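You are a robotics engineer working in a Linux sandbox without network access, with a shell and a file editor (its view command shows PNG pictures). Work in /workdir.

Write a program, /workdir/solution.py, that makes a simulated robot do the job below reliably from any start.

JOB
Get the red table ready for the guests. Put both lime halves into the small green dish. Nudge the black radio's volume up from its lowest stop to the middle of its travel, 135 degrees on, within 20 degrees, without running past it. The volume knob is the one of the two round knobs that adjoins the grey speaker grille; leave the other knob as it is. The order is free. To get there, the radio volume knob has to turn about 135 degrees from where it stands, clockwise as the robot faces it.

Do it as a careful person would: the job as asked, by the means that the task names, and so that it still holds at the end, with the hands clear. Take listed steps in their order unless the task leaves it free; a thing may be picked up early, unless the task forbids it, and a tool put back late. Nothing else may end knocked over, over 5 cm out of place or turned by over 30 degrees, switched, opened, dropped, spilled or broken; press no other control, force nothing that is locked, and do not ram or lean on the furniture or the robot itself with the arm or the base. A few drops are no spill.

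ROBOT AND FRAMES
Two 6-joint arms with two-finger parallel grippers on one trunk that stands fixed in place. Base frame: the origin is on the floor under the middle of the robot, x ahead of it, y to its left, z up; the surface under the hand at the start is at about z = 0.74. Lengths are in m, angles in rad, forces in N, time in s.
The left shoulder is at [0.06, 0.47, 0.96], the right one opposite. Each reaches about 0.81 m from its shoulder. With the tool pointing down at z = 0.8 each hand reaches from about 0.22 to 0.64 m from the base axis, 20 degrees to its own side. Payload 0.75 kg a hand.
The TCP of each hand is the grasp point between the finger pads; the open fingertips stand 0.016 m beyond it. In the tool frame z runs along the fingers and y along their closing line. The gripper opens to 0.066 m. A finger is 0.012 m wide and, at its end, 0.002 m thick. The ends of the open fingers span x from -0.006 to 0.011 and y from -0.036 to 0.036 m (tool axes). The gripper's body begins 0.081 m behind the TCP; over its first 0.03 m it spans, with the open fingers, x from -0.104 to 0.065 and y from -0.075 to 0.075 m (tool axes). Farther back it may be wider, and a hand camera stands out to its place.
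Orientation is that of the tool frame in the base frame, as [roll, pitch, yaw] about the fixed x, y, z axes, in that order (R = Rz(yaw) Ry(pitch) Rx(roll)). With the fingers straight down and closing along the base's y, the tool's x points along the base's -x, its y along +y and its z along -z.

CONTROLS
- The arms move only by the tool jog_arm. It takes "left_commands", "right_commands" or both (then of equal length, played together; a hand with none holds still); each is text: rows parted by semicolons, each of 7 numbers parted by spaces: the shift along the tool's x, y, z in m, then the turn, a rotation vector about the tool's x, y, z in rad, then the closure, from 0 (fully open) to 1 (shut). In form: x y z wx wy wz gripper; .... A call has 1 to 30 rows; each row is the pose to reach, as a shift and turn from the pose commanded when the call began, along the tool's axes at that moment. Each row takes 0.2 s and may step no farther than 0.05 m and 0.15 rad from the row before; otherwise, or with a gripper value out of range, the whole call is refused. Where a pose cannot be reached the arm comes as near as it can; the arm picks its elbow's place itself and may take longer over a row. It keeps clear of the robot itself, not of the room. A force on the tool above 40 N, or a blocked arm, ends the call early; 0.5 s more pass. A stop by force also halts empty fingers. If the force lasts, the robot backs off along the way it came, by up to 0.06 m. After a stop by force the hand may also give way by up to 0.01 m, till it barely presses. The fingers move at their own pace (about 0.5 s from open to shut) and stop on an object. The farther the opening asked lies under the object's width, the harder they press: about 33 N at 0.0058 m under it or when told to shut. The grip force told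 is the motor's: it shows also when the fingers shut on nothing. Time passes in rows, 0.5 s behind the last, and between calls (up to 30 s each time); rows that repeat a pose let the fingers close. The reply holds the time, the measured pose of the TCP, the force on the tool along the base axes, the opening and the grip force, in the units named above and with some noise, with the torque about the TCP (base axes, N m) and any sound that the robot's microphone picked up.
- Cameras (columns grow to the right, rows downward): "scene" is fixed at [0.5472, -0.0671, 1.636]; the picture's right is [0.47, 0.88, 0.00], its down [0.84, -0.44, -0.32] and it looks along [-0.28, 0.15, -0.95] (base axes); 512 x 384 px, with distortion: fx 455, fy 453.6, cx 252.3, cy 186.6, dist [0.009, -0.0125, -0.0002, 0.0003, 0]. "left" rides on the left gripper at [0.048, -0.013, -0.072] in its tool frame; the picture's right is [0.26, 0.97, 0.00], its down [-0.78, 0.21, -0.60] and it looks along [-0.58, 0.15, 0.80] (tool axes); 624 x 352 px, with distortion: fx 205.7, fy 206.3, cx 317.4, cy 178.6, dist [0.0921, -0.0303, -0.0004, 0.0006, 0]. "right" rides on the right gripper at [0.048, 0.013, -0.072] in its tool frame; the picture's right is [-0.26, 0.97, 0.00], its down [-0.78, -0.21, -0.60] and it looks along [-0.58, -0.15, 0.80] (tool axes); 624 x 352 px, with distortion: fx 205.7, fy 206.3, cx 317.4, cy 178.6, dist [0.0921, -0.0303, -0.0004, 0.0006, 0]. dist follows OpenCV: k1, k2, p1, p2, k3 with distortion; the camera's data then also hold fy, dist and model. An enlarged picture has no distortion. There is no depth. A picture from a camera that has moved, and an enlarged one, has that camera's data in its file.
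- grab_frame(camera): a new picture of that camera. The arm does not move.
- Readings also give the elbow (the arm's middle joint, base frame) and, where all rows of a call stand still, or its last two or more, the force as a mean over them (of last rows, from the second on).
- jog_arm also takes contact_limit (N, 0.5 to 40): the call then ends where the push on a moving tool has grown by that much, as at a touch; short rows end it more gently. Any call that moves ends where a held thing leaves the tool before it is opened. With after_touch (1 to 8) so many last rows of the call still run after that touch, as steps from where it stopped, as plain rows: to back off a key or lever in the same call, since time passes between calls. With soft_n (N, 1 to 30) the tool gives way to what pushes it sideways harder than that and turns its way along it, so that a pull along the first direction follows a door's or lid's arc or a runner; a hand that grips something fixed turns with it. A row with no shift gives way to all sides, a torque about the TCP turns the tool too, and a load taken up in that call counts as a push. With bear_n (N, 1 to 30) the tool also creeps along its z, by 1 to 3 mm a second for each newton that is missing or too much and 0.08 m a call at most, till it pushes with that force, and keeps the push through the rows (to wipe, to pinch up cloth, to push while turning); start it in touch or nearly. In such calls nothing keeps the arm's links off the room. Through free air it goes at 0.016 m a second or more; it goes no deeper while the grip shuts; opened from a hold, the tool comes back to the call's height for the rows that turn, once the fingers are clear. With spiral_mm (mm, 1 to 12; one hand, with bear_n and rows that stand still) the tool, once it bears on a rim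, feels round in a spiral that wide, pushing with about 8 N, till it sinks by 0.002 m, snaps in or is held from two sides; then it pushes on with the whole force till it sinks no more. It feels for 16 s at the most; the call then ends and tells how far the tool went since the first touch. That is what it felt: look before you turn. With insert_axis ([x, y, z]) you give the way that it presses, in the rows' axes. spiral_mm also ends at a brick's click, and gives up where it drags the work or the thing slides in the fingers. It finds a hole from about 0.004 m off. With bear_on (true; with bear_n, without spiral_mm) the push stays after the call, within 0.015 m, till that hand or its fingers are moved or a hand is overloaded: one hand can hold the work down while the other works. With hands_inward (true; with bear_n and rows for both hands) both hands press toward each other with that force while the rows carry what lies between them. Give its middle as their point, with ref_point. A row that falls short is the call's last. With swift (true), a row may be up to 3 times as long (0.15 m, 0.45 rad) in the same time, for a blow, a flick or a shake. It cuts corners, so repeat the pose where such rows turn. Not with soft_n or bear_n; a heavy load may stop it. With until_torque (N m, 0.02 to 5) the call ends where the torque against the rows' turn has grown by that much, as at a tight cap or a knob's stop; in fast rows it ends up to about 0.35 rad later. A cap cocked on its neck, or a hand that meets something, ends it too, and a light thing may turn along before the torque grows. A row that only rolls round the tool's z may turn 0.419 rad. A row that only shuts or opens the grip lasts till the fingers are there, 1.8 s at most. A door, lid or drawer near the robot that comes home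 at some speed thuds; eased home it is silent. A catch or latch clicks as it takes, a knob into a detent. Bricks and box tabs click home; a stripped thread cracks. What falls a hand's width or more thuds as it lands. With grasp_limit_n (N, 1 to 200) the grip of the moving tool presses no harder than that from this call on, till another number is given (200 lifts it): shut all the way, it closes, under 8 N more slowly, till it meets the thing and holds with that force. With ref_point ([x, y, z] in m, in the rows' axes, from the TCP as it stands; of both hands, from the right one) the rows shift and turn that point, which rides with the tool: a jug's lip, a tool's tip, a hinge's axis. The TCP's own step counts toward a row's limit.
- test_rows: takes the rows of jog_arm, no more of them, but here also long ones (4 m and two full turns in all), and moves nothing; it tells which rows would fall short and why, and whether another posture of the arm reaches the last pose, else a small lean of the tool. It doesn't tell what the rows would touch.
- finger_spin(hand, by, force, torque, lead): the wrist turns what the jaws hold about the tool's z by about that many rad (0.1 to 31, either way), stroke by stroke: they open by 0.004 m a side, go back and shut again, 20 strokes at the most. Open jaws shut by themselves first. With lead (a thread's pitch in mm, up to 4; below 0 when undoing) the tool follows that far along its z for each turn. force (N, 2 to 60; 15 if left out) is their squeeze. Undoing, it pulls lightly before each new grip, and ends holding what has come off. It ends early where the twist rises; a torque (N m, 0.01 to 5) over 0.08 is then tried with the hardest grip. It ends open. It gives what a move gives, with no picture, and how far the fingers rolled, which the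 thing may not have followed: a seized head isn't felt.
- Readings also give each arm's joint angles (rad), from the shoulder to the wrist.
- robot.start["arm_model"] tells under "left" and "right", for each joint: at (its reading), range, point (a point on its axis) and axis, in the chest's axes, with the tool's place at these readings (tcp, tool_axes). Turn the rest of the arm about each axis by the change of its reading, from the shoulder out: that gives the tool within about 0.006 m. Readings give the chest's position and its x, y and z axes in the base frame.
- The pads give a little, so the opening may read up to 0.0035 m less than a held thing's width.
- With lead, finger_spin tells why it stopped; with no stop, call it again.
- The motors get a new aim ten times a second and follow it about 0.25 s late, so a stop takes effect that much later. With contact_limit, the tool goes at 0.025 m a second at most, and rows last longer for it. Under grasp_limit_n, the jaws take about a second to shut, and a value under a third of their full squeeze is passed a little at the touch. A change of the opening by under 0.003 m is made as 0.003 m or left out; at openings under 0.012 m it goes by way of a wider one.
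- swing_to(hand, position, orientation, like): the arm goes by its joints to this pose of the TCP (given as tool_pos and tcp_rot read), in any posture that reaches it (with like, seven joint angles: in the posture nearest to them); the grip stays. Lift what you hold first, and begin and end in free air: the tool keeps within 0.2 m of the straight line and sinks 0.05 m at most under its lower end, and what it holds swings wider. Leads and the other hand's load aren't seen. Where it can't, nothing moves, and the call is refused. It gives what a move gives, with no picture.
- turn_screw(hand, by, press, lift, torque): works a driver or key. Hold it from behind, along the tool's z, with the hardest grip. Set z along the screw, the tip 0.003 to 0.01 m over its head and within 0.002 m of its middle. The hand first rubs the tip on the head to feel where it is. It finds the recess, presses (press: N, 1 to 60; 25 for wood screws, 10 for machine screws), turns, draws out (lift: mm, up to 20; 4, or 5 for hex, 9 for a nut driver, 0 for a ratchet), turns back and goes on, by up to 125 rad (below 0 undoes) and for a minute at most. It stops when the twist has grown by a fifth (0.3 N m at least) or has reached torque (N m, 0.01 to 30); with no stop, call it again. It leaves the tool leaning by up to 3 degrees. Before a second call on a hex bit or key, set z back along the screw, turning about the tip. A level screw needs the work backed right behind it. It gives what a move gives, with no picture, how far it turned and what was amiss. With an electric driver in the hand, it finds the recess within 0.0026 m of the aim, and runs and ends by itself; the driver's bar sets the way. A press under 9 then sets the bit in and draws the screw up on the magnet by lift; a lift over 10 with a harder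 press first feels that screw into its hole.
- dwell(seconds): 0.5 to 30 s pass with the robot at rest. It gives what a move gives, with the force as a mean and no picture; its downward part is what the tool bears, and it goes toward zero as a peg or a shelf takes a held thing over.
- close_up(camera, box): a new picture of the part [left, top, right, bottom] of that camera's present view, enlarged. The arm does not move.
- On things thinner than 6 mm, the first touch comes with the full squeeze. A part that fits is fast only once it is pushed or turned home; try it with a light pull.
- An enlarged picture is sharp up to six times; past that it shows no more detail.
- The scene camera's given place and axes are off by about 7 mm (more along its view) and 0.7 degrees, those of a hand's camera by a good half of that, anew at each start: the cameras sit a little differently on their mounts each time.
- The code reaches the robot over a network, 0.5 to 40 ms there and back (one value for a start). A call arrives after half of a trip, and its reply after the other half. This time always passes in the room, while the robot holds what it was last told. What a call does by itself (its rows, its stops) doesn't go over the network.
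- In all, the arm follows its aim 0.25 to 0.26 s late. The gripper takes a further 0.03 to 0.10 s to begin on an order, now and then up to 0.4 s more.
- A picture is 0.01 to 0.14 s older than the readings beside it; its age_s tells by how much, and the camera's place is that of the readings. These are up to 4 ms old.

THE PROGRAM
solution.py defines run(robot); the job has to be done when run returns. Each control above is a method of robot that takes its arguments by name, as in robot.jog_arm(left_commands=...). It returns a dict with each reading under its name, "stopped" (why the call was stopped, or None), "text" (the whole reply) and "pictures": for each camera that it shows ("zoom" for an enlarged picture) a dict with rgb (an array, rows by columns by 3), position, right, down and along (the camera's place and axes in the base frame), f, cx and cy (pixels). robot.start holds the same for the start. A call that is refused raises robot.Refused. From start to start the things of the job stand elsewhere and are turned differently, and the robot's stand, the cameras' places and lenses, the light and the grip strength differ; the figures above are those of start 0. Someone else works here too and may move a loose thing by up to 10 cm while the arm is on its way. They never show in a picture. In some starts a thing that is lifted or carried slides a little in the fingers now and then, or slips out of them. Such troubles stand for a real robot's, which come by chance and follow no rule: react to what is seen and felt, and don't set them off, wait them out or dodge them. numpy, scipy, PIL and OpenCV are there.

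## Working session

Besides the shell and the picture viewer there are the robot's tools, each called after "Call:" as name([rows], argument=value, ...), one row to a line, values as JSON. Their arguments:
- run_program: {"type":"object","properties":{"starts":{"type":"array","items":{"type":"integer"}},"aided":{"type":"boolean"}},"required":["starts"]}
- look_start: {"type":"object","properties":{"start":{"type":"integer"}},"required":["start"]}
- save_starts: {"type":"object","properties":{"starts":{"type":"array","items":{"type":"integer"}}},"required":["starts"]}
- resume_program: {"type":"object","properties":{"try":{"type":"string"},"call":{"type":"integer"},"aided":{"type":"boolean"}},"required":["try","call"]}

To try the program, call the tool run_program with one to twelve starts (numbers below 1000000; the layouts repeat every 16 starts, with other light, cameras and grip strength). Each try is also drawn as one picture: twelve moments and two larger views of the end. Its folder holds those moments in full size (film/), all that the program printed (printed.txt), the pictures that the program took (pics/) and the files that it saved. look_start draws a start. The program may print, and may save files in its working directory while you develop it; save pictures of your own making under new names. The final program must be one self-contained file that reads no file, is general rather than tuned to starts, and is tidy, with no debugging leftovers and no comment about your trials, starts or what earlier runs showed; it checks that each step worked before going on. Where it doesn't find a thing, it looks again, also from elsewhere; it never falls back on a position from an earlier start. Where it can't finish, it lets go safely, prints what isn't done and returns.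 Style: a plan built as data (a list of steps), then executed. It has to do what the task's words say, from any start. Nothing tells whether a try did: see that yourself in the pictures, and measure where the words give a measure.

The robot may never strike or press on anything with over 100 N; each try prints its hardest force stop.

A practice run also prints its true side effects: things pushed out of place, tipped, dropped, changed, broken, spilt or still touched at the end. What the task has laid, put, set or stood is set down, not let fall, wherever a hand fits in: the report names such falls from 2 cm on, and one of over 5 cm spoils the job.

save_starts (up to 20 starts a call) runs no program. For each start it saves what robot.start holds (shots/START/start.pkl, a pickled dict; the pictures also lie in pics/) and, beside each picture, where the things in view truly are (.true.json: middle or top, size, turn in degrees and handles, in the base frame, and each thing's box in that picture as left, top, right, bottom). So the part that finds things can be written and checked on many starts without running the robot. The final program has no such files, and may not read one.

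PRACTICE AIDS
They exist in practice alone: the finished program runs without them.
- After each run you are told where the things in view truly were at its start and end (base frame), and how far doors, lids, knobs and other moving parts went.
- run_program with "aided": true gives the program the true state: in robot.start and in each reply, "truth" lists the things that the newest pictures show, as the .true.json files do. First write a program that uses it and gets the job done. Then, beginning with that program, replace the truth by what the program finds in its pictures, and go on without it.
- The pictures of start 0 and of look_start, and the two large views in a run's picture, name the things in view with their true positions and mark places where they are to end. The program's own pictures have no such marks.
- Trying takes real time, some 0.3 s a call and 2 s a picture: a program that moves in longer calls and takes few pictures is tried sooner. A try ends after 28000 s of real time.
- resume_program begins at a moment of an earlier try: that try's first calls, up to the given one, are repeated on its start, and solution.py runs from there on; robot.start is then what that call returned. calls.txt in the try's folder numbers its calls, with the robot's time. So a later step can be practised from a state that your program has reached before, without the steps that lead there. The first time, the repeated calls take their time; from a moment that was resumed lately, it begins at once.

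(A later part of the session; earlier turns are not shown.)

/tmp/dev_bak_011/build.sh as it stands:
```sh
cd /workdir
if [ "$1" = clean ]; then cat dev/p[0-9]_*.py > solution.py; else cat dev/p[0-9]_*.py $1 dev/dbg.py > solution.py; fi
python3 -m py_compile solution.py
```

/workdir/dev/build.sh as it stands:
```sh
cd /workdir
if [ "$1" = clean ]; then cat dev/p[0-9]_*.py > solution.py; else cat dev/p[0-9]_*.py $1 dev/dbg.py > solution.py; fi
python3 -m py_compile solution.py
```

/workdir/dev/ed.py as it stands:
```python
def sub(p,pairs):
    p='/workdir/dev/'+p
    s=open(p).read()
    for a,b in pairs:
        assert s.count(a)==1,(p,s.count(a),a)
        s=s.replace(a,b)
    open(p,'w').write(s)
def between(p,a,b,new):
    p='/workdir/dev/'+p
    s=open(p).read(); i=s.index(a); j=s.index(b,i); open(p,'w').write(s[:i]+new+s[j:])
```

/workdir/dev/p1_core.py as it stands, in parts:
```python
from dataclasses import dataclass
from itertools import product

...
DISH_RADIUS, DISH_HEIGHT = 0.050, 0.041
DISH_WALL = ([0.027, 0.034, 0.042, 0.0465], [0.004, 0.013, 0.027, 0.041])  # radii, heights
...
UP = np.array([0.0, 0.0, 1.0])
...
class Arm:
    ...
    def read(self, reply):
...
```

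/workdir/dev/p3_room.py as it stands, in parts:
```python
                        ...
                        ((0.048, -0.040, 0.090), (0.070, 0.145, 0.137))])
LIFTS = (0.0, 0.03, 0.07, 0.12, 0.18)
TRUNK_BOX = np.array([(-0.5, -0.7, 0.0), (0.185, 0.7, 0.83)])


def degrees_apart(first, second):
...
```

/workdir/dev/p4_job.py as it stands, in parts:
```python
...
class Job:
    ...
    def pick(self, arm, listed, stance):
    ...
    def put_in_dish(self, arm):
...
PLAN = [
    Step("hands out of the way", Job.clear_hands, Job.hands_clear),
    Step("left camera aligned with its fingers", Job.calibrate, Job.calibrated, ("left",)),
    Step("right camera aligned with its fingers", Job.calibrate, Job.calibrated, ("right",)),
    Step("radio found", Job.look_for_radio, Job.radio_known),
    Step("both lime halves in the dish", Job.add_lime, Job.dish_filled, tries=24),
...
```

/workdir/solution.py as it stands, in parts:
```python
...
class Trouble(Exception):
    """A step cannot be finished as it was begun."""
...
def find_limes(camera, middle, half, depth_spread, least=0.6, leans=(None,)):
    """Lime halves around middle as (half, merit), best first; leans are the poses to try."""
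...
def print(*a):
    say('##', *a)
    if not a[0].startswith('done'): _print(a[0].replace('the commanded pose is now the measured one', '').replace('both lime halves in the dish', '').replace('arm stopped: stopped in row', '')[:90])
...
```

```bash
cd /workdir; cat dev/p4_job.py
```

```text
# --------------------------------------------------------------------- job

class Job:
    """The actions and the checks from which the plan is built."""

    def __init__(self, robot):
        self.robot = robot
        self.arms = {hand: Arm(robot, hand) for hand in ("left", "right")}
        self.scene = Camera(robot.start["pictures"]["scene"])
        self.room = Room()
        self.surveyed, self.in_dish = False, 0
        self.knob = self.knob_zero = self.knob_turned = None
        self.knob_force, self.knob_visits = KNOB_FORCE, 0
        self.misses, self.failures = 0, []

    # ------------------------------------------------------------- moving

    def travel(self, arm, goal, axes, spare=None, step=0.035, rise=1.0):
        """Goes round the things in the way, by no more than rise upward if it can."""
        for last_try in (False, False, True):
            poses = (self.room.route(arm, goal, axes, spare, [lift for lift in LIFTS if lift <= rise])
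                     or self.room.route(arm, goal, axes, spare, [lift for lift in LIFTS if lift > rise]))
            if poses is None:
                raise Trouble(f"the {arm.hand} arm has no clear way")
            try:
                return arm.follow(poses, step)
            except Stopped:
                if last_try or arm.load is not None and not self.holds(arm):
                    raise

    def is_parked(self, arm):
        return np.linalg.norm(arm.p - PARK * [1, arm.side, 1]) < 0.04

    def park(self, arm):
        if self.is_parked(arm):
            return
        if self.room.radio is None and arm.p[2] < 1.01:
            arm.move(np.r_[arm.p[:2] - [0.02, 0], PARK[2]], arm.r)
        self.travel(arm, PARK * [1, arm.side, 1], tool_axes())

    def hands_clear(self):
        return all(self.is_parked(arm) and arm.load is None for arm in self.arms.values())

    def clear_hands(self):
        for arm in self.arms.values():
            self.let_go(arm)
            self.park(arm)

    def let_go(self, arm):
        """Sets down what the hand holds, opens it and draws it back from the table."""
        if arm.load is not None:
            arm.grip(0, LIME_FORCE)
        if self.holds(arm):
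            self.set_down(arm, arm.load.home, arm.load.stance.axes)
        arm.load = None
        if arm.closure == 1 and arm.width > 0.01:
            arm.grip(arm.width + 0.01)
        if arm.p[2] < TABLE + 0.09:
            arm.move(arm.p - 0.06 * arm.r[:, 2], arm.r, step=0.02)
        if arm.closure > 0:
            arm.grip(OPEN)

    # ------------------------------------------------------------- looking

    def calibrated(self, hand):
        return self.arms[hand].mount is not None

    def calibrate(self, hand):
        """Finds the hand camera's place from the fingertips, until two views agree."""
        arm, found = self.arms[hand], []
        self.park(self.arms["left" if hand == "right" else "right"])
        for x, y, yaw in ((0.30, 0.06, 0), (0.28, 0.09, -20), (0.27, 0.05, 25), (0.32, 0.12, -40),
                          (0.26, 0.12, 50), (0.30, 0.18, -70)):
            self.travel(arm, np.array([x, arm.side * y, 0.98]), tool_axes(arm.side * yaw, -10))
            error = mount_error(arm.look(arm.p + TIP_LENGTH * arm.r[:, 2], 0.03), arm.p, arm.r, arm.width)
            if error is None:
                continue
            for other in found:
                if np.linalg.norm(error - other) < 0.0015:
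                    arm.mount = (error + other) / 2
                    return
            found.append(error)
        raise Trouble(f"the {hand} camera does not show the fingertips clearly")

    def radio_known(self):
        return self.room.radio is not None

    def look_for_radio(self):
        arm = self.arms["right"]
        self.park(self.arms["left"])
        for place, yaw, tilt in (((0.29, -0.14, 0.93), 0, 50), ((0.27, -0.18, 0.96), 0, 42),
                                 ((0.29, -0.06, 0.94), 10, 50), ((0.28, -0.26, 0.95), 0, 46),
                                 ((0.26, -0.12, 1.00), 0, 32)):
            self.travel(arm, np.array(place), tool_axes(yaw, tilt))
            ahead = arm.p + rot([0, 0, np.radians(yaw)]) @ [0.23, 0.02, -0.12]
            for radius in (0.18, 0.5):
                camera = arm.look(ahead, radius)
                radio = find_radio(camera)
                if radio is not None:
                    self.knob = radio[:2]
                    upright = rot(np.cross(radio[1][:, 2], UP))
                    knob = camera.position + upright @ (radio[0] - camera.position)
                    self.room.radio = (np.r_[knob[:2], TABLE + KNOB_HEIGHT], upright @ radio[1])
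                    return
        raise Trouble("the radio is not to be seen")

    def look_from_above(self):
        """A new scene picture; the radio's place is taken from it, like that of the loose things."""
        self.scene = Camera(self.robot.grab_frame(camera="scene")["pictures"]["scene"])
        self.room.bare = (self.scene, redness(self.scene.rgb))
        if self.room.radio is not None:
            self.room.radio = radio_from_above(self.scene, *self.room.radio) or self.room.radio

    def scene_look(self, point, radius):
        return zoom(self.robot, "scene", self.scene, point, radius)

    def take_stock(self, camera, look, spread):
        """Lists the dish and the loose halves that a wide picture shows, each confirmed
        from near; returns how many halves show in the dish."""
        middle, count = np.array([0.45, 0.0, TABLE]), 0
        rough = find_dish(camera, middle + DISH_HEIGHT * UP, 0.42, spread, 0.35)
        if rough is not None:
            near = look(rough[0], 0.07)
            dish = find_dish(near, rough[0], 0.07, spread)
            if dish is not None:
                count = limes_in_dish(near, dish[0])
                if self.room.dish is None:
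                    self.room.dish = np.r_[dish[0][:2], TABLE + DISH_HEIGHT]
                    floor = dish[0] - (DISH_HEIGHT - DISH_WALL[1][0]) * UP
                    for lime, _ in find_limes(near, floor, 0.03, 0.0003, 0.4)[:count and 1]:
                        self.room.lying = lime.foot - floor
        for rough, _ in find_limes(camera, middle, 0.42, spread, 0.3, ANY_LEAN):
            spot = rough.foot
            known = [(lime.foot, 0.035) for lime in self.room.limes] + [(self.room.dish, 0.045)]
            if abs(spot[2] - TABLE) < 0.035 and all(
                    thing is None or np.linalg.norm((spot - thing)[:2]) > size for thing, size in known):
                near = look(spot, 0.05)
                for lime, merit in find_limes(near, spot, 0.035, spread, 0.5, ANY_LEAN)[:1]:
                    if merit > 0.6 and lime_coloured(near, lime):
                        self.room.limes.append(Half(np.r_[lime.foot[:2], TABLE], lime.lean))
        return count

    def survey(self):
        """Finds the dish and both halves afresh: from above, then if need be with the hands.

        One half in the dish can hide the other, so those let go of in it count
        as long as it shows lime and they are seen nowhere else.
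        """
        self.clear_hands()
        self.room.dish, self.room.limes = None, []
        self.look_from_above()
        count = self.take_stock(self.scene, self.scene_look, 0.002)
        for hand, place in (("left", (0.33, 0.14, 0.98)), ("right", (0.32, -0.12, 0.98)),
                            ("left", (0.43, 0.18, 0.98)), ("left", (0.25, 0.12, 0.98))):
            if self.room.dish is not None and (count and max(count, self.in_dish)) + len(self.room.limes) >= 2:
                break
            arm = self.arms[hand]
            self.travel(arm, np.array(place), tool_axes(0, -12))
            count = max(count, self.take_stock(arm.look(arm.p - 0.2 * UP, 1.0), arm.look, 0.015))
            self.park(arm)
        del self.room.limes[2 - min(count, self.in_dish):]
        self.in_dish = min(count and max(count, self.in_dish), 2 - len(self.room.limes))
        self.surveyed = True

    # --------------------------------------------------------------- limes

    def dish_filled(self):
        if not self.surveyed:
            self.survey()
        return self.in_dish == 2

    def holds(self, arm):
        return arm.load is not None and arm.width > 0.027

    def add_lime(self):
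        """Brings one more half into the dish, or within reach of the hand that can."""
        self.surveyed = False
        if self.room.dish is None or not self.room.limes:
            raise Trouble("the dish is not to be seen" if self.room.dish is None else "a half is not to be seen")
        puts = {arm: self.dish_stances(arm) for arm in self.arms.values()}
        options = []
        for lime, arm in product(self.room.limes, self.arms.values()):
            for stance in self.room.stances(arm, lime.foot, OPEN, lime):
                put = best_put(puts[arm], stance)
                setbacks = sum(0.002 + 0.008 * (hand == arm.hand and tilt == stance.tilt)
                               for foot, hand, tilt in self.failures if np.linalg.norm(foot - lime.foot) < 0.03)
                merit = stance.merit + (put.merit if put else -0.06) - 0.02 * (lime.lean is not None) - setbacks
                options.append((merit, arm, lime, stance))
        if not options or not any(puts.values()):
            raise Trouble("a half or the dish is out of reach")
        _, arm, lime, stance = max(options, key=lambda option: option[0])
        try:
            self.pick(arm, lime, stance)
            if best_put(puts[arm], arm.load.stance):
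                self.put_in_dish(arm)
            else:
                self.hand_over(arm)
        except Trouble as trouble:
            self.misses += isinstance(trouble, Missed)
            self.failures.append((lime.foot, arm.hand, stance.tilt))
            raise

    def see_lime(self, arm, guess, radius, leans=None):
        camera = arm.look(guess.frame()[0], radius)
        found = find_limes(camera, guess.foot, radius, 0.03, leans=leans or (guess.lean,))
        near = [lime for lime, _ in found if np.linalg.norm((lime.foot - guess.foot)[:2]) < 0.035]
        if not near:
            raise Trouble("the half is no longer where it was seen")
        return near[0]

    def grasp_point(self, lime, axes, back=0.0):
        """The TCP's place for a grip on the cut face's rim, drawn back along the fingers."""
        if lime.lean is not None:
            return lime.frame()[0] - (TIP_LENGTH - 0.009 + back) * axes[:, 2]
        lead = -0.008 * axes[2, 0]
        height = 0.002 + (TIP_HALF_WIDTH - abs(lead)) * abs(axes[2, 0]) - 0.001 * min(self.misses // 2, 2)
        return lime.foot + height * UP - axes @ [lead, 0, TIP_LENGTH + back]

    def come_to_lime(self, arm, listed, stance):
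        """Brings the open hand over the half, turned to suit how it is seen to lie from there."""
        for last_try in (False, True):
            axes = stance.axes
            self.travel(arm, self.grasp_point(listed, axes, 0.125), axes)
            arm.move(self.grasp_point(listed, axes, 0.105), axes)
            lime = self.see_lime(arm, listed, 0.06, ANY_LEAN)
            if last_try or abs(unit(lime.frame()[1][:, 2]) @ axes[:, 1]) < 0.25:
                return lime, stance
            listed.lean = lime.lean
            stance = max(self.room.stances(arm, listed.foot, OPEN, listed), default=None)
            if stance is None:
                raise Trouble("the half cannot be taken as it lies")

    def pick(self, arm, listed, stance):
        arm.set_twist(np.eye(3))
        lime, stance = self.come_to_lime(arm, listed, stance)
        axes, first = stance.axes, (arm.p, lime.foot)
        arm.move(self.grasp_point(lime, axes, 0.045), axes, step=0.02)
        lime = self.see_lime(arm, lime, 0.045)
        lime.foot = arm.p + arm.learn_twist(first, (arm.p, lime.foot)) @ (lime.foot - arm.p)
        for _ in range(3):
            arm.move(self.grasp_point(lime, axes, 0.024), axes, step=0.012, within=0.003)
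            lime = self.see_lime(arm, lime, 0.04)
            arm.follow([(self.grasp_point(lime, axes), axes)], step=0.008, free=False)
            lime = self.see_lime(arm, lime, 0.035)
            off = arm.r.T @ (self.grasp_point(lime, axes) - arm.p)
            if np.all(np.abs(off) < [0.003, 0.006, 0.003]):
                break
        if np.any(np.abs(off) > [0.005, 0.008, 0.005]):
            raise Missed("the fingers do not come down around the half")
        hold = arm.r.T @ (lime.foot - arm.p) * [1, 0, 1]
        arm.grip(0, LIME_FORCE)
        for _ in range(3):
            if arm.width < 2 * LIME_RADIUS + 0.002:
                break
            arm.follow([(arm.p + 0.002 * UP, axes)], free=False)
            arm.grip(0, LIME_FORCE)
        home = arm.p + arm.r @ hold
        arm.load = Load(hold, lime.surface() @ arm.r, lime.lean is None, home, stance, home - listed.foot)
        self.room.limes.remove(listed)
        if self.holds(arm):
            away = (listed.foot - self.room.dish) * [1, 1, 0]
            under_rim = max(DISH_RADIUS + LIME_RADIUS + 0.008 - np.linalg.norm(away), 0)
            arm.follow([(arm.p + under_rim * unit(away) + 0.014 * UP, axes)], step=0.007)
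        if not self.holds(arm):
            raise Missed("the half slid out of the fingers")
        self.misses = 0

    def carry(self, arm, spot, axes, spare=None):
        """Brings the held half's foot to spot, a little higher than the dish's rim."""
        rise = spot[2] - (arm.p + arm.r @ arm.load.place)[2]
        if rise > 0.004:
            arm.move(arm.p + rise * UP, arm.r, step=0.015, within=0.004)
        goal = spot - axes @ arm.load.place
        self.travel(arm, goal, axes, spare, step=0.025, rise=0.03)
        if not self.holds(arm):
            raise Trouble("the half slipped out of the fingers")

    def lower(self, arm, spot, axes):
        arm.follow([(spot - axes @ arm.load.place, axes)], step=0.008, free=False)

    def release(self, arm, axes):
        """Opens just clear of the half and draws back."""
        arm.load = None
        arm.grip(RELEASE)
        arm.move(arm.p + 0.07 * unit(UP - axes[:, 2]), axes, step=0.015)
        arm.grip(OPEN)

    def set_down(self, arm, spot, axes):
        self.carry(arm, spot + (DISH_HEIGHT + 0.012) * UP, axes)
        self.lower(arm, spot + 0.002 * UP, axes)
        self.release(arm, axes)

    def dish_stances(self, arm):
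        return self.room.stances(arm, self.room.dish - 0.03 * UP, RELEASE, self.room.dish)

    def come_to_dish(self, arm):
        """Carries the half to where the hand camera sees the dish from near."""
        shift = arm.load.shift
        for _ in range(3):
            put = best_put(self.dish_stances(arm), arm.load.stance)
            if put is None:
                raise Trouble("the dish is out of this hand's reach")
            guess, axes = self.room.dish + shift, put.axes
            short = 0.018 * np.cross(axes[:, 1], UP) * (put.tilt > 0)
            self.carry(arm, guess - short + 0.013 * UP, axes, self.room.dish)
            camera = arm.look(guess, 0.075)
            dish = find_dish(camera, guess, 0.08, 0.03, 0.4)
            if dish is not None and np.linalg.norm((dish[0] - guess)[:2]) < 0.03:
                return camera, dish[0], axes
            dish = dish or find_dish(arm.look(guess, 0.2), guess, 0.17, 0.01, 0.35)
            if dish is None:
                raise Trouble("the dish is no longer where it was seen")
            self.room.dish = np.r_[(dish[0] - shift)[:2], self.room.dish[2]]
        raise Trouble("the dish does not stay in its place")

    def see_dish_below(self, arm, rim):
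        dish = find_dish(arm.look(rim, 0.065), rim, 0.06, 0.02, 0.25)
        if dish is None or np.linalg.norm(dish[0] - rim) > 0.012:
            raise Trouble("the dish is no longer under the hand")
        if not self.holds(arm):
            raise Trouble("the half slipped out of the fingers")
        return dish[0]

    def put_in_dish(self, arm):
        load = arm.load
        camera, rim, axes = self.come_to_dish(arm)
        foot = rim - DISH_HEIGHT * UP
        expected = arm.p + arm.r @ load.place
        for lime, _ in find_limes(camera, expected, 0.03, 0.004)[:load.flat]:
            if np.linalg.norm(lime.foot - expected) < 0.012:
                load.place = arm.r.T @ (lime.foot - arm.p)
        spot = resting_place(axes, load, self.room.lying if self.in_dish else None)
        arm.move(np.r_[(foot + spot)[:2], arm.p[2] + (axes @ load.place)[2] - 0.003] - axes @ load.place,
                 axes, step=0.012, within=0.002)
        rim = self.see_dish_below(arm, rim)
        self.lower(arm, rim - (DISH_HEIGHT - 0.002) * UP + spot, axes)
        self.see_dish_below(arm, rim)
        self.in_dish += 1
        self.release(arm, axes)

    def hand_over(self, arm):
        """Sets the half down on bare table that both hands reach."""
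        other = self.arms["left" if arm.hand == "right" else "right"]
        held, options = arm.load.stance, []
        for x, y in product((0.28, 0.32, 0.36, 0.40), (-0.04, 0.0, 0.04)):
            spot = np.array([x, y, TABLE])
            level = [stance for stance in self.room.stances(arm, spot, OPEN) if stance.tilt == held.tilt]
            mine, theirs = best_put(level, held), self.room.stances(other, spot, OPEN)
            if mine and theirs:
                clutter = self.room.cluttered(np.vstack([spot + ring(16) * size for size in (0.01, 0.025)]))
                options.append((mine.merit + max(theirs).merit - 0.05 * clutter, x, y, mine))
        if not options:
            raise Trouble("there is no free place between the hands")
        _, x, y, stance = max(options)
        self.set_down(arm, np.array([x, y, TABLE]) + arm.load.shift, stance.axes)

    # --------------------------------------------------------------- radio

    def volume_set(self):
        return self.knob_turned is not None and abs(self.knob_turned - VOLUME_TURN) < 10

    def knob_pose(self, back, roll):
        """The hand leans down toward the knob, as its body would not clear the table if level."""
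        knob, frame = self.knob
        axes = frame @ tool_axes(0, 62, roll)
        return knob + 0.004 * frame[:, 0] - (TIP_LENGTH - 0.0035 + back) * axes[:, 2], axes

    def see_knob(self, arm, radius, turn_spread=0.01):
        knob, frame = self.knob
        camera = arm.look(knob + 0.3 * (radius - 0.03) * frame[:, 1], radius)
        found = track_panel(camera, knob, frame, turn_spread, 0.1 * radius)
        if found is None:
            raise Trouble("the volume knob is no longer where it was seen")
        self.knob = found
        return camera

    def read_volume(self, arm, roll, expected=(0, 0)):
        """Notes how far the pointer has come; an angle outside the expected ones needs a second view."""
        self.knob_turned, angles = None, []
        for back, extra in ((0.022, 0), (0.032, -12), (0.045, 8), (0.028, -28)):
            arm.move(*self.knob_pose(back, roll + extra), step=0.025, within=0.004)
            angle = pointer_angle(self.see_knob(arm, 0.04), *self.knob)
            if angle is None:
                continue
            zero = angle if self.knob_zero is None else self.knob_zero
            if min(expected) < angle - zero < max(expected) or any(abs(angle - seen) < 5 for seen in angles):
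                self.knob_zero, self.knob_turned = zero, angle - zero
                return
            angles.append(angle)
        raise Trouble("the knob's pointer cannot be read")

    def turn_knob(self, arm, roll, degrees):
        """One stroke: takes the knob by its sides, rolls the wrist, lets go and draws back."""
        for _ in range(3):
            arm.move(*self.knob_pose(0.016, roll), step=0.02, within=0.002)
            self.see_knob(arm, 0.037)
            arm.follow([self.knob_pose(0.0, roll)], step=0.006)
            self.see_knob(arm, 0.035)
            off = arm.r.T @ (self.knob_pose(0.0, roll)[0] - arm.p)
            if np.abs(off).max() < 0.002:
                break
        if np.abs(off).max() > 0.004:
            raise Trouble("the fingers do not come to the knob's sides")
        self.knob_turned = None
        arm.grip(0, self.knob_force)
        if not 0.021 < arm.width < 0.035:
            raise Trouble("the fingers did not get the knob")
        arm.follow([(arm.p, arm.r @ rot([0, 0, np.radians(degrees)]))], step=0.02, free=False)
        arm.grip(0.040)
        arm.move(arm.p - 0.022 * arm.r[:, 2], arm.r, step=0.011)

    def come_to_knob(self, arm):
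        """Brings the hand before the knob; returns how far it can roll clockwise from upright."""
        roll = -15 * self.knob_visits
        self.knob_visits += 1
        arm.set_twist(np.eye(3))
        self.look_for_radio()
        self.travel(arm, *self.knob_pose(0.13, roll))
        arm.move(*self.knob_pose(0.11, roll))
        self.see_knob(arm, 0.09, 0.05)
        first = (arm.p, self.knob[0])
        arm.move(*self.knob_pose(0.045, roll), step=0.02)
        self.see_knob(arm, 0.055, 0.02)
        turn = arm.learn_twist(first, (arm.p, self.knob[0]))
        self.knob = (arm.p + turn @ (self.knob[0] - arm.p), turn @ self.knob[1])
        arm.grip(0.040)
        return roll + np.degrees(arm.chain.limits[5, 1] - arm.q[5]) - 12

    def set_volume(self):
        """Turns the knob in short strokes, each aimed a little short of the middle."""
        arm = self.arms["right"]
        self.surveyed = False
        highest = self.come_to_knob(arm)
        self.read_volume(arm, min(highest, 0))
        for _ in range(8):
            if self.volume_set():
                break
            before = self.knob_turned
            missing = VOLUME_TURN - 4 - before
            degrees = missing / np.ceil(abs(missing) / 50)
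            self.turn_knob(arm, min(highest - abs(degrees) / 2, 0) - degrees / 2, degrees)
            self.read_volume(arm, min(highest, 0), before + degrees * np.array([0.5, 1.2]))
            if (self.knob_turned - before) / degrees < 0.65:
                self.knob_force = min(1.4 * self.knob_force, 30)
        arm.move(*self.knob_pose(0.10, min(highest, 0)))
        arm.grip(OPEN)


@dataclass
class Load:
    """A held half: its foot and surface in the tool frame, and how and where it was taken.

    shift is how far the hand found it from where the scene camera had.
    """

    place: np.ndarray
    surface: np.ndarray
    flat: bool
    home: np.ndarray
    stance: Stance
    shift: np.ndarray


# -------------------------------------------------------------------- plan

@dataclass
class Step:
    """action is repeated, up to tries times, until done says that the goal holds."""

    goal: str
    action: callable
    done: callable
    arguments: tuple = ()
    tries: int = 2


PLAN = [
    Step("hands out of the way", Job.clear_hands, Job.hands_clear),
    Step("left camera aligned with its fingers", Job.calibrate, Job.calibrated, ("left",)),
    Step("right camera aligned with its fingers", Job.calibrate, Job.calibrated, ("right",)),
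    Step("radio found", Job.look_for_radio, Job.radio_known),
    Step("both lime halves in the dish", Job.add_lime, Job.dish_filled, tries=24),
    Step("volume knob at the middle of its travel", Job.set_volume, Job.volume_set, tries=4),
    Step("both lime halves still in the dish", Job.add_lime, Job.dish_filled, tries=6),
    Step("hands clear", Job.clear_hands, Job.hands_clear, tries=3),
]


def execute(job, step):
    """Returns None when the step's goal holds, else what kept it from that."""
    reason = "the check still fails"
    for tries_left in range(step.tries, -1, -1):
        try:
            if step.done(job, *step.arguments):
                return None
            if tries_left:
                step.action(job, *step.arguments)
        except (Trouble, job.robot.Refused) as trouble:
            reason = str(trouble)
            print(f"{step.goal}: {reason}")
            try:
                job.clear_hands()
            except (Trouble, job.robot.Refused) as further:
                print(f"{step.goal}: {further}")
    return reason


def run(robot):
    job = Job(robot)
    for step in PLAN:
        reason = execute(job, step)
        print(f"done: {step.goal}" if reason is None else f"NOT DONE: {step.goal} ({reason})")
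```

```bash
cd /workdir; cat dev/dbg.py; cat dev/brief.sh; sh dev/brief.sh runs/015_start59
```

```text
import pickle
np.set_printoptions(precision=4, suppress=True, linewidth=200)
LOG = []; LAGS = []
_f = open('log.txt', 'w')
def say(*a):
    _print(' '.join(str(x) for x in a).replace('array', '').replace('np.float64', '').replace('  ', ' '), file=_f); _f.flush()
_print = print
def print(*a):
    say('##', *a)
    if not a[0].startswith('done'): _print(a[0].replace('the commanded pose is now the measured one', '').replace('both lime halves in the dish', '').replace('arm stopped: stopped in row', '')[:90])
def keep(tag, cam, arm=None, **kw):
    e = dict(tag=tag, cam=dict(cam.__dict__), **kw)
    if arm is not None:
        e.update(hand=arm.hand, p=arm.p, r=arm.r, q=arm.q, width=arm.width, truth=arm.reply.get('truth'))
    LOG.append(e)
_follow = Arm.follow
def follow(self, poses, *a, **k):
    q0 = self.q
    try: _follow(self, poses, *a, **k)
    finally:
        path = None
        LAGS.append((self.hand, q0, self.q, self.aim - self.q, len(poses), k.get('free', True)))
        say(' mv', self.hand[0], self.reply['time'], len(poses), poses[-1][0].round(3), 'e', ((self.p - poses[-1][0]) * 1000).round(1), 'F', self.reply[self.hand + '_force'], 'w', self.width, self.reply['stopped'] or '', *[f'{k}:{v}' for k, v in self.reply.items() if 'short' in k or 'heard' in k])
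Arm.follow = follow
_grip = Arm.grip
def grip(self, *a, **k):
    _grip(self, *a, **k); say(' grip', self.hand[0], self.reply['time'], a, self.width, self.reply[self.hand + '_gripper_force'], self.reply.get('heard', ''))
Arm.grip = grip
_look = Arm.look
def look(self, point, radius):
    import sys
    c = _look(self, point, radius); keep(sys._getframe(1).f_code.co_name, c, self, at=point, radius=radius); return c
Arm.look = look
_sl = Job.scene_look
def sl(self, point, radius):
    c = _sl(self, point, radius); keep('scene', c, at=point, radius=radius); return c
Job.scene_look = sl
_lt = Arm.learn_twist
def lt(self, a, b):
    t = _lt(self, a, b); say(' twist', np.degrees(rotvec(t)).round(1), np.degrees(rotvec(self.twist)).round(1)); return t
Arm.learn_twist = lt
def _wrap(name, fmt=lambda r: r):
    f = globals()[name]
    def g(*a, **k):
        r = f(*a, **k); say(f' {name} #{len(LOG) - 1}', None if r is None else fmt(r)); return r
    globals()[name] = g
_wrap('find_limes', lambda r: [(p.foot, '' if p.lean is None else np.degrees(p.lean).round(), round(float(s), 2)) for p, s in r]); _wrap('find_dish', lambda r: (r[0], round(float(r[1]), 2))); _wrap('limes_in_dish'); _wrap('mount_error'); _wrap('resting_place')
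_wrap('pointer_angle', lambda r: round(r, 1)); _wrap('find_radio', lambda r: (r[0], np.degrees(rotvec(r[1])).round(1), r[2].round(2))); _wrap('track_panel', lambda r: (r[0], np.degrees(rotvec(r[1])).round(1)))
_wrap('radio_from_above', lambda r: (r[0], np.degrees(rotvec(r[1])).round(1)))
_wrap('best_put') if 0 else None
_carry = Job.carry
def carry(self, arm, spot, axes, *a):
    say(' carry yaw', np.degrees(np.arctan2(-axes[0, 1], axes[1, 1])).round(), 'tilt', np.degrees(np.arcsin(-axes[2, 0])).round()); return _carry(self, arm, spot, axes, *a)
Job.carry = carry
def _wrapm(name):
    f = getattr(Job, name)
    def g(self, *a, **k):
        say('>', name, *[x.hand if isinstance(x, Arm) else x.foot if isinstance(x, Half) else (x.yaw, x.tilt) if isinstance(x, Stance) else x for x in a if np.ndim(x) < 2]); return f(self, *a, **k)
    setattr(Job, name, g)
for _n in ('pick', 'put_in_dish', 'hand_over', 'set_down', 'survey', 'turn_knob'): _wrapm(_n)
_run = run
def run(robot):
    try: _run(robot)
    finally:
        pickle.dump(LOG, open('log.pkl', 'wb')); pickle.dump(LAGS, open('lags.pkl', 'wb'))
# brief view of logs
for d in "$@"; do echo "== $d"; grep -E "> pick|twist|grip . .*\(0, [0-9]|carry|resting|pointer|## [^d]|left the tool|hand_over|stopped" $d/log.txt | sed -e 's/ *pointer_angle #[0-9]*/ a/; s/ grip \(.\) [0-9.]* (0, \([0-9.]\{1,4\}\)[0-9]*)/ g\2/; s/ twist \[[^]]*\]/ tw/; s/ mv . \([0-9.]*\) .* w \([0-9.]*\) stopped in row \([0-9]*\).*held thing.*/ SLIP t\1 r\3/; s/resting_place #[0-9]*/rp/; s/carry yaw/c/; s/both lime halves in the dish//; s/\.0 tilt//' | cut -c1-70 | tr '\n' ';' | sed 's/> pick/\n>/g; s/  */ /g'; echo; done
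== runs/015_start59

> left [0.3446 0.131 0.74 ] (-20, 0); tw [-3.5 5.3 1.6]; g6 0.0386 4.7 ; c -20 -0.0; SLIP t48.2 r3;## : the left arm stopped: stopped in row 3 (left hand): the held thin; g6 0.0113 0.1 ;
> left [0.3429 0.1251 0.74 ] (-30, 8); tw [-2.4 5.4 0.5]; g6 0.0378 4.3 ; c -20 8.0; SLIP t82.4 r5;## : the left arm stopped: stopped in row 5 (left hand): the held thin; g6 0.0 19.1 ;
> left [ 0.2624 -0.0721 0.74 ] (40, -16); tw [-2.2 6.4 1.7]; g6 0.0496 3.9 ; g6 0.0389 4.0 ; c 60 -16.0; rp [-0.014 -0.01 0.0224]; tw [-0.8 -3.3 -0. ]; a 0.3; a -0.2; g14 0.0291 12.2 ; a 39.1; g14 0.0293 12.5 ; a 91.2; g14 0.0291 13.0 ; a 128.1;
```

```bash
cd /workdir; ls runs/015_start59; cat runs/015_start59/printed.txt; grep -n "" runs/015_start59/log.txt | tail -75 | cut -c1-190
```

```text
calls.txt
film
film.png
lags.pkl
log.pkl
log.txt
pics
printed.txt
solution.py
: the left  3 (left hand): the held thing left the tool; 
: the left  5 (left hand): the held thing left the tool; 
146: mv r 146.6 1 [ 0.424 -0.215 0.808] e [-0.8 0.4 -0.4] F [-7.1, -6.3, 7.3] w 0.04 
147: track_panel #34 (([ 0.4508, -0.2156, 0.7918]), ([-0.3, -0.9, -1.9]))
148: pointer_angle #34 0.3
149: mv r 148.7 1 [ 0.415 -0.214 0.812] e [-4.2 -6.6 -9.2] F [5.5, 6.0, -9.9] w 0.04 
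150: mv r 149.4 1 [ 0.415 -0.214 0.812] e [ 0.7 1.2 -1.5] F [-0.7, -2.6, -8.0] w 0.04 
151: track_panel #35 (([ 0.451 , -0.2154, 0.7923]), ([-0.4, -1.1, -1.8]))
152: pointer_angle #35 -0.2
153:> turn_knob right -36.420761676465276 43.666666666666664
154: mv r 152.4 1 [ 0.43 -0.215 0.805] e [ 0.4 -1.5 -1.2] F [-8.5, -7.5, 6.6] w 0.04 
155: track_panel #36 (([ 0.4508, -0.214 , 0.7915]), ([-0.5, -1.3, -1.9]))
156: mv r 154.7 1 [ 0.444 -0.214 0.797] e [-1.4 -0.2 -2.5] F [-10.7, -8.2, 7.8] w 0.0398 
157: track_panel #37 (([ 0.4507, -0.2134, 0.7914]), ([-0.5, -1.3, -1.6]))
158: mv r 156.4 1 [ 0.429 -0.213 0.804] e [-2. -1.7 -2.2] F [8.0, 8.2, -9.3] w 0.04 
159: mv r 157.2 1 [ 0.429 -0.213 0.804] e [ 1. -1.5 0.4] F [-4.2, -2.2, -8.3] w 0.04 
160: track_panel #38 (([ 0.4513, -0.2143, 0.7916]), ([-0.5, -1.4, -1.6]))
161: mv r 159.3 1 [ 0.444 -0.214 0.797] e [-2. -0.9 -3.7] F [-12.1, -7.1, 7.3] w 0.0398 
162: track_panel #39 (([ 0.4508, -0.2139, 0.7912]), ([-0.6, -1.5, -1.4]))
163: mv r 161.3 1 [ 0.429 -0.213 0.804] e [ 1.4 0.7 -0.6] F [7.8, 8.2, -11.0] w 0.04 
164: track_panel #40 (([ 0.4518, -0.2146, 0.7915]), ([-0.5, -1.2, -1.5]))
165: mv r 163.6 1 [ 0.445 -0.214 0.797] e [ 0.1 1. -0.4] F [-14.0, -7.8, 8.0] w 0.0398 
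166: track_panel #41 (([ 0.4532, -0.2148, 0.7912]), ([-0.5, -1.3, -0.8]))
167: grip r 166.0 (0, 14) 0.0291 12.2 
168: mv r 168.5 1 [ 0.447 -0.215 0.797] e [ 1.1 -0.4 -0.2] F [-2.8, -5.5, 4.0] w 0.0272 
169: grip r 169.4 (0.04,) 0.0402 0.0 
170: mv r 170.4 1 [ 0.429 -0.215 0.807] e [-1.6 0.8 1.1] F [7.6, 8.0, -10.8] w 0.0402 
171: mv r 171.3 1 [ 0.426 -0.214 0.807] e [ 0.5 -0.3 0.8] F [4.7, 9.0, -10.1] w 0.0402 
172: track_panel #42 (([ 0.4545, -0.2172, 0.7921]), ([-0.5, -1.3, -0.6]))
173: pointer_angle #42 39.1
174:> turn_knob right -38.59353265682155 45.83943764702294
175: mv r 174.6 1 [ 0.433 -0.217 0.805] e [3.2 0.1 1.5] F [-8.1, -7.6, 6.2] w 0.0402 
176: mv r 175.3 1 [ 0.433 -0.217 0.805] e [1.8 1.3 1.2] F [4.4, 4.0, 3.4] w 0.0402 
177: mv r 176.1 1 [ 0.433 -0.217 0.805] e [ 0.1 -0.1 -0.3] F [4.0, 3.6, 2.6] w 0.0402 
178: track_panel #43 (([ 0.4547, -0.2152, 0.7912]), ([-0.5, -1.1, -1. ]))
179: mv r 178.3 1 [ 0.448 -0.215 0.797] e [ 0.3 0.5 -0.9] F [-12.0, -7.2, 7.0] w 0.0399 
180: track_panel #44 (([ 0.4563, -0.2156, 0.7912]), ([-0.5, -1.4, 0.2]))
181: grip r 180.5 (0, 14) 0.0293 12.5 
182: mv r 183.2 1 [ 0.45 -0.216 0.797] e [ 0.3 -0.4 -0.3] F [-1.7, -6.6, 4.1] w 0.0273 
183: grip r 184.2 (0.04,) 0.0402 0.1 click
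184: mv r 185.3 1 [ 0.431 -0.216 0.807] e [ 0.6 -0.3 0.1] F [9.2, 8.4, -11.8] w 0.0402 
185: mv r 186.2 1 [ 0.429 -0.216 0.807] e [-0.1 -1.1 -0.5] F [6.3, 9.1, -11.3] w 0.0402 
186: track_panel #45 (([ 0.4572, -0.2185, 0.7921]), ([-0.5, -1.3, 0.4]))
187: pointer_angle #45 91.2
188:> turn_knob right -32.35499911123292 39.60090410143431
189: mv r 189.4 1 [ 0.436 -0.219 0.805] e [0.2 0.2 1.9] F [-7.3, -6.0, 5.2] w 0.0402 
190: track_panel #46 (([ 0.4575, -0.2169, 0.7918]), ([-0.6, -1. , -0.1]))
191: mv r 191.7 1 [ 0.45 -0.217 0.798] e [0.1 3.3 1.2] F [-12.7, -8.4, 6.1] w 0.04 
192: track_panel #47 (([ 0.4586, -0.2167, 0.7913]), ([-0.5, -1.3, 0.7]))
193: mv r 193.6 1 [ 0.437 -0.217 0.804] e [-0.5 -0.2 -0.3] F [7.9, 7.8, -10.4] w 0.0402 
194: track_panel #48 (([ 0.459 , -0.2177, 0.7918]), ([-0.6, -1.4, 1.1]))
195: mv r 196.0 1 [ 0.452 -0.218 0.798] e [-0.8 3.5 -2. ] F [-13.5, -7.3, 8.0] w 0.04 
196: track_panel #49 (([ 0.4591, -0.2173, 0.7915]), ([-0.6, -2. , 1.5]))
197: mv r 197.8 1 [ 0.437 -0.218 0.804] e [-0.1 -0. -0.1] F [8.5, 7.7, -10.7] w 0.0402 
198: track_panel #50 (([ 0.459 , -0.218 , 0.7919]), ([-0.6, -2.1, 1.8]))
199: mv r 200.0 1 [ 0.452 -0.218 0.798] e [-0.4 0.2 1. ] F [-9.9, -7.5, 8.2] w 0.0402 
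200: track_panel #51 (([ 0.4596, -0.2175, 0.7917]), ([-0.7, -2.1, 1.5]))
201: grip r 202.9 (0, 14) 0.0291 13.0 
202: mv r 205.3 1 [ 0.453 -0.218 0.798] e [ 1.4 -0.9 -0.4] F [-4.8, -6.1, 5.5] w 0.0272 
203: grip r 206.2 (0.04,) 0.04 0.0 
204: mv r 207.1 1 [ 0.435 -0.219 0.808] e [-0.7 1.9 0.6] F [8.2, 7.3, -10.3] w 0.04 
205: mv r 208.2 1 [ 0.433 -0.218 0.807] e [-1.4 -0.7 -0.8] F [-0.7, -5.5, 6.1] w 0.04 
206: track_panel #52 (([ 0.4594, -0.2201, 0.7922]), ([-0.6, -1.9, 1.3]))
207: pointer_angle #52 128.1
208: mv r 210.4 1 [ 0.362 -0.222 0.842] e [ 2.6 -1.9 0.7] F [6.6, 8.8, -9.7] w 0.04 
209: grip r 211.3 (0.066,) 0.0659 0.1 
210:## done: volume knob at the middle of its travel
211:> survey
212: mv r 216.3 3 [ 0.27 -0.42 1.03] e [-3.7 -1.4 -2.3] F [0.0, 0.6, -9.3] w 0.0659 
213: radio_from_above #52 (([ 0.4692, -0.2142, 0.796 ]), ([0. , 0. , 3.5]))
214: find_dish #52 (([0.4694, 0.1144, 0.777 ]), 1.0)
215: find_dish #53 (([0.4688, 0.1154, 0.7817]), 1.0)
216: limes_in_dish #53 2
217: find_limes #53 [(([0.4775, 0.1152, 0.7447]), '', 0.85)]
218: find_limes #53 []
219:## done: both lime halves still in the dish
220:## done: hands clear
```

View /workdir/runs/015_start59/film.png

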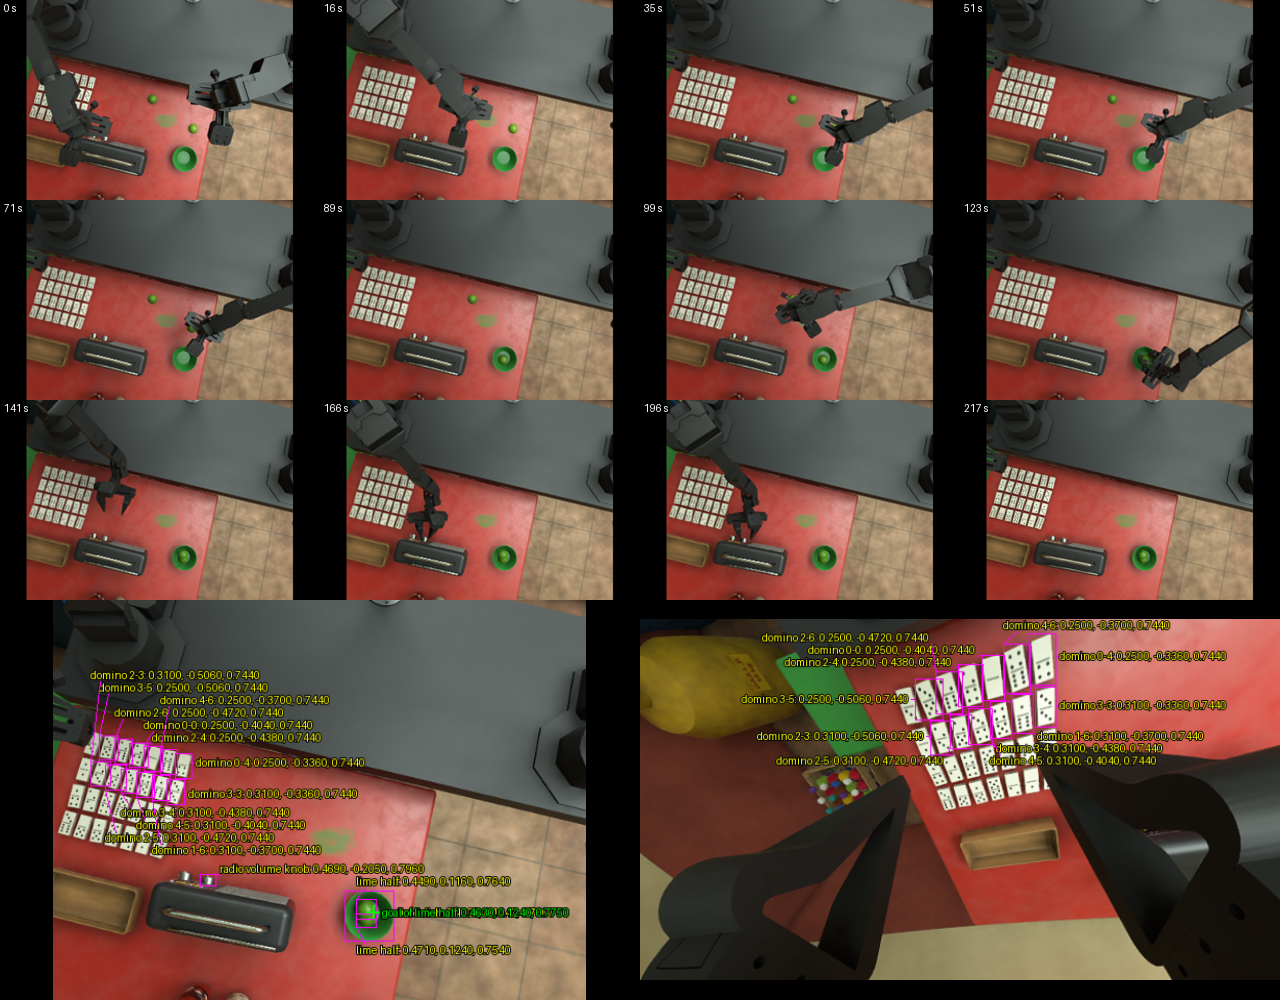

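```bash
cd /workdir; for d in runs/014_* runs/015_*; do echo -n "$d: "; grep -E "turn_knob" $d/log.txt | awk '{printf "(%.0f,%.0f) ", $4, $5}'; grep -E "track_panel" $d/log.txt | sed -n '3p;$p' | sed 's/.*#[0-9]* ((\[ *\([0-9.]*\) *, *\([-0-9.]*\).*/\1 \2/' | tr '\n' ' '; grep -c track_panel $d/log.txt; done
```

```text
runs/014_start49: (-32,44) (-33,45) (-28,40) 0
runs/014_start51: 0
runs/014_start53: (-24,44) (-17,35) (-19,39) (-21,41) (-7,14) 0
runs/014_start57: (-31,44) (-36,49) (-37,50) 0
runs/014_start59: 0
runs/014_start60: (-30,44) (-31,44) (-27,40) 0
runs/014_start62: (-34,44) (-37,47) (-31,41) (-4,9) 0
runs/014_start63: (-29,44) (-28,43) (-26,41) 0
runs/014_start64: (-23,44) (-18,35) (-20,40) (-20,40) (-7,14) 0
runs/014_start68: (-22,44) (-17,34) (-16,32) (-21,42) (-6,12) 0
runs/015_start51: (-32,44) (-37,48) (-14,25) (-16,27) 0.5054 -0.2187 0.5072 -0.2203 20
runs/015_start59: (-36,44) (-39,46) (-32,40) 0.4508 -0.2156 0.4594 -0.2201 21
runs/015_start70: (-26,44) (-17,35) (-20,38) (-22,40) (-7,13) 0.5051 -0.1389 0.5059 -0.1359 23
runs/015_start72: (-22,44) (-25,49) (-13,26) (-15,30) 0.564 -0.1634 0.5624 -0.1592 16
runs/015_start74: (-33,44) (-34,45) (-30,40) 0.5024 -0.2063 0.5033 -0.2065 17
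runs/015_start77: (-36,44) (-40,48) (-33,40) 0.4606 -0.2051 0.4607 -0.2046 13
runs/015_start82: (-22,44) (-17,34) (-17,35) (-20,40) (-6,12) 0.5495 -0.1512 0.5507 -0.1486 23
runs/015_start87: (-34,44) (-37,46) (-32,41) 0.4638 -0.197 0.4629 -0.1965 13
```

```bash
cd /workdir; cp -r dev /tmp/dev_backup_015; cat > /tmp/tidy.py <<'EOF'
exec(open('dev/ed.py').read())
sub('dev/p1_core.py', [
('from dataclasses import dataclass\n',
 '''"""Puts both lime halves into the green dish and turns the radio's volume to the middle.

The scene camera finds the things; the hand cameras guide the last centimetres,
since the arms' readings are some millimetres and degrees off. PLAN, at the end
of the file, lists the steps, each with the check that tells whether it worked.
Lengths are in m, and angles in rad unless they are said to be degrees.
"""

from dataclasses import dataclass
'''),
])
sub('dev/p3_room.py', [
('LIFTS = (0.0, 0.03, 0.07, 0.12, 0.18)\nTRUNK_BOX = np.array([(-0.5, -0.7, 0.0), (0.185, 0.7, 0.83)])\n',
 'TRUNK_BOX = np.array([(-0.5, -0.7, 0.0), (0.185, 0.7, 0.83)])\nLIFTS = (0.0, 0.03, 0.07, 0.12, 0.18)\n'),
])
s = open('dev/p4_job.py').read()
i = s.index('@dataclass\nclass Load:'); j = s.index('# -------------------------------------------------------------------- plan')
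load = s[i:j]
s = s[:i] + s[j:]
s = s.replace('class Job:\n', load + 'class Job:\n', 1)
open('dev/p4_job.py', 'w').write(s)
sub('dev/p4_job.py', [
('''                    floor = dish[0] - (DISH_HEIGHT - DISH_WALL[1][0]) * UP
                    for lime, _ in find_limes(near, floor, 0.03, 0.0003, 0.4)[:count and 1]:
                        self.room.lying = lime.foot - floor
''', '''                    floor = dish[0] - (DISH_HEIGHT - DISH_WALL[1][0]) * UP
                    lying = find_limes(near, floor, 0.03, 0.0003, 0.4) if count else []
                    if lying:
                        self.room.lying = lying[0][0].foot - floor
'''),
('''    def survey(self):
        """Finds the dish and both halves afresh: from above, then if need be with the hands.

        One half in the dish can hide the other, so those let go of in it count
        as long as it shows lime and they are seen nowhere else.
        """
''', '''    def held_by_dish(self, seen):
        """One half can hide the other, so those let go of in the dish count while it shows any."""
        return max(seen, self.in_dish) if seen else 0

    def survey(self):
        """Finds the dish and both halves afresh: from above, then if need be with the hands."""
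'''),
('(count and max(count, self.in_dish)) + len(self.room.limes) >= 2', 'self.held_by_dish(count) + len(self.room.limes) >= 2'),
('min(count and max(count, self.in_dish), 2 - len(self.room.limes))', 'min(self.held_by_dish(count), 2 - len(self.room.limes))'),
('''        for lime, _ in find_limes(camera, expected, 0.03, 0.004)[:load.flat]:
            if np.linalg.norm(lime.foot - expected) < 0.012:
                load.place = arm.r.T @ (lime.foot - arm.p)
''', '''        held = find_limes(camera, expected, 0.03, 0.004) if load.flat else []
        if held and np.linalg.norm(held[0][0].foot - expected) < 0.012:
            load.place = arm.r.T @ (held[0][0].foot - arm.p)
'''),
('''    def pick(self, arm, listed, stance):
''', '''    def pick(self, arm, listed, stance):
        """Comes down around the half by sight, grips it gently and lifts it off the table."""
'''),
('''    def put_in_dish(self, arm):
''', '''    def put_in_dish(self, arm):
        """Lowers the held half to its resting place in the dish, and only then lets go."""
'''),
])
EOF
python3 /tmp/tidy.py; sh dev/build.sh clean; python3 -m pyflakes solution.py 2>&1 | head; awk 'length > 112 {print FILENAME": "FNR": "length}' solution.py; grep -n "open(\|pickle\|truth" solution.py; python3 - <<'EOF'
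import re, ast
src = open('/workdir/solution.py').read()
t = ast.parse(src)
names = set()
for n in ast.walk(t):
    if isinstance(n, (ast.FunctionDef, ast.ClassDef)): names.add(n.name)
for n in t.body:
    if isinstance(n, ast.Assign):
        for x in ast.walk(n.targets[0]):
            if isinstance(x, ast.Name): names.add(x.id)
for n in ast.walk(t):
    if isinstance(n, ast.Attribute) and isinstance(n.ctx, ast.Store): names.add(n.attr)
print([n for n in names if len(re.findall(r'\b' + n + r'\b', src)) < 2])
EOF
diff /tmp/dev_backup_015/p4_job.py dev/p4_job.py | head -90
```

```text
python3.13: No module named pyflakes
solution.py: 1026: 113
['run']Traceback (most recent call last):
  File "/tmp/tidy.py", line 2, in <module>
    sub('dev/p1_core.py', [
    ~~~^^^^^^^^^^^^^^^^^^^^
    ('from dataclasses import dataclass\n',
    ^^^^^^^^^^^^^^^^^^^^^^^^^^^^^^^^^^^^^^^
    ...<9 lines>...
    '''),
    ^^^^^
    ])
    ^^
  File "<string>", line 3, in sub
FileNotFoundError: [Errno 2] No such file or directory: '/workdir/dev/dev/p1_core.py'
```

```bash
cd /workdir; cat dev/ed.py; sed -i "s#sub('dev/#sub('#" /tmp/tidy.py; python3 /tmp/tidy.py; sh dev/build.sh clean; awk 'length > 112 {print FILENAME": "FNR": "length}' solution.py; grep -n "open(\|pickle\|truth" solution.py; diff /tmp/dev_backup_015/p4_job.py dev/p4_job.py | head -100; head -14 solution.py
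```

```text
def sub(p,pairs):
    p='/workdir/dev/'+p
    s=open(p).read()
    for a,b in pairs:
        assert s.count(a)==1,(p,s.count(a),a)
        s=s.replace(a,b)
    open(p,'w').write(s)
def between(p,a,b,new):
    p='/workdir/dev/'+p
    s=open(p).read(); i=s.index(a); j=s.index(b,i); open(p,'w').write(s[:i]+new+s[j:])
solution.py: 1050: 113
4a5,19
> @dataclass
> class Load:
>     """A held half: its foot and surface in the tool frame, and how and where it was taken.
> 
>     shift is how far the hand found it from where the scene camera had.
>     """
> 
>     place: np.ndarray
>     surface: np.ndarray
>     flat: bool
>     home: np.ndarray
>     stance: Stance
>     shift: np.ndarray
> 
> 
132,133c147,149
<                     for lime, _ in find_limes(near, floor, 0.03, 0.0003, 0.4)[:count and 1]:
<                         self.room.lying = lime.foot - floor
---
>                     lying = find_limes(near, floor, 0.03, 0.0003, 0.4) if count else []
>                     if lying:
>                         self.room.lying = lying[0][0].foot - floor
145,146c161,163
<     def survey(self):
<         """Finds the dish and both halves afresh: from above, then if need be with the hands.
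---
>     def held_by_dish(self, seen):
>         """One half can hide the other, so those let go of in the dish count while it shows any."""
>         return max(seen, self.in_dish) if seen else 0
148,150c165,166
<         One half in the dish can hide the other, so those let go of in it count
<         as long as it shows lime and they are seen nowhere else.
<         """
---
>     def survey(self):
>         """Finds the dish and both halves afresh: from above, then if need be with the hands."""
157c173
<             if self.room.dish is not None and (count and max(count, self.in_dish)) + len(self.room.limes) >= 2:
---
>             if self.room.dish is not None and self.held_by_dish(count) + len(self.room.limes) >= 2:
164c180
<         self.in_dish = min(count and max(count, self.in_dish), 2 - len(self.room.limes))
---
>         self.in_dish = min(self.held_by_dish(count), 2 - len(self.room.limes))
235a252
>         """Comes down around the half by sight, grips it gently and lifts it off the table."""
326a344
>         """Lowers the held half to its resting place in the dish, and only then lets go."""
331,333c349,351
<         for lime, _ in find_limes(camera, expected, 0.03, 0.004)[:load.flat]:
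<             if np.linalg.norm(lime.foot - expected) < 0.012:
<                 load.place = arm.r.T @ (lime.foot - arm.p)
---
>         held = find_limes(camera, expected, 0.03, 0.004) if load.flat else []
>         if held and np.linalg.norm(held[0][0].foot - expected) < 0.012:
>             load.place = arm.r.T @ (held[0][0].foot - arm.p)
449,463d466
< 
< 
< @dataclass
< class Load:
<     """A held half: its foot and surface in the tool frame, and how and where it was taken.
< 
<     shift is how far the hand found it from where the scene camera had.
<     """
< 
<     place: np.ndarray
<     surface: np.ndarray
<     flat: bool
<     home: np.ndarray
<     stance: Stance
<     shift: np.ndarray
"""Puts both lime halves into the green dish and turns the radio's volume to the middle.

The scene camera finds the things; the hand cameras guide the last centimetres,
since the arms' readings are some millimetres and degrees off. PLAN, at the end
of the file, lists the steps, each with the check that tells whether it worked.
Lengths are in m, and angles in rad unless they are said to be degrees.
"""

from dataclasses import dataclass
from itertools import product

import cv2
import numpy as np
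from scipy.ndimage import map_coordinates
```

```bash
cd /workdir; sed -n 1050p solution.py; python3 - <<'EOF'
exec(open('dev/ed.py').read())
sub('p4_job.py', [
('''                raise Trouble("the dish is not to be seen" if self.room.dish is None else "a half is not to be seen")
'''.replace('                raise', '            raise'),
'''            raise Trouble(f"{'the dish' if self.room.dish is None else 'a half'} is not to be seen")
''')])
EOF
sh dev/build.sh clean; awk 'length > 112 {print FILENAME": "FNR": "length}' solution.py; md5sum solution.py
```

```text
            raise Trouble("the dish is not to be seen" if self.room.dish is None else "a half is not to be seen")
7e16ead0ed98bcd73dafa1ce8a2e7377  solution.py
```

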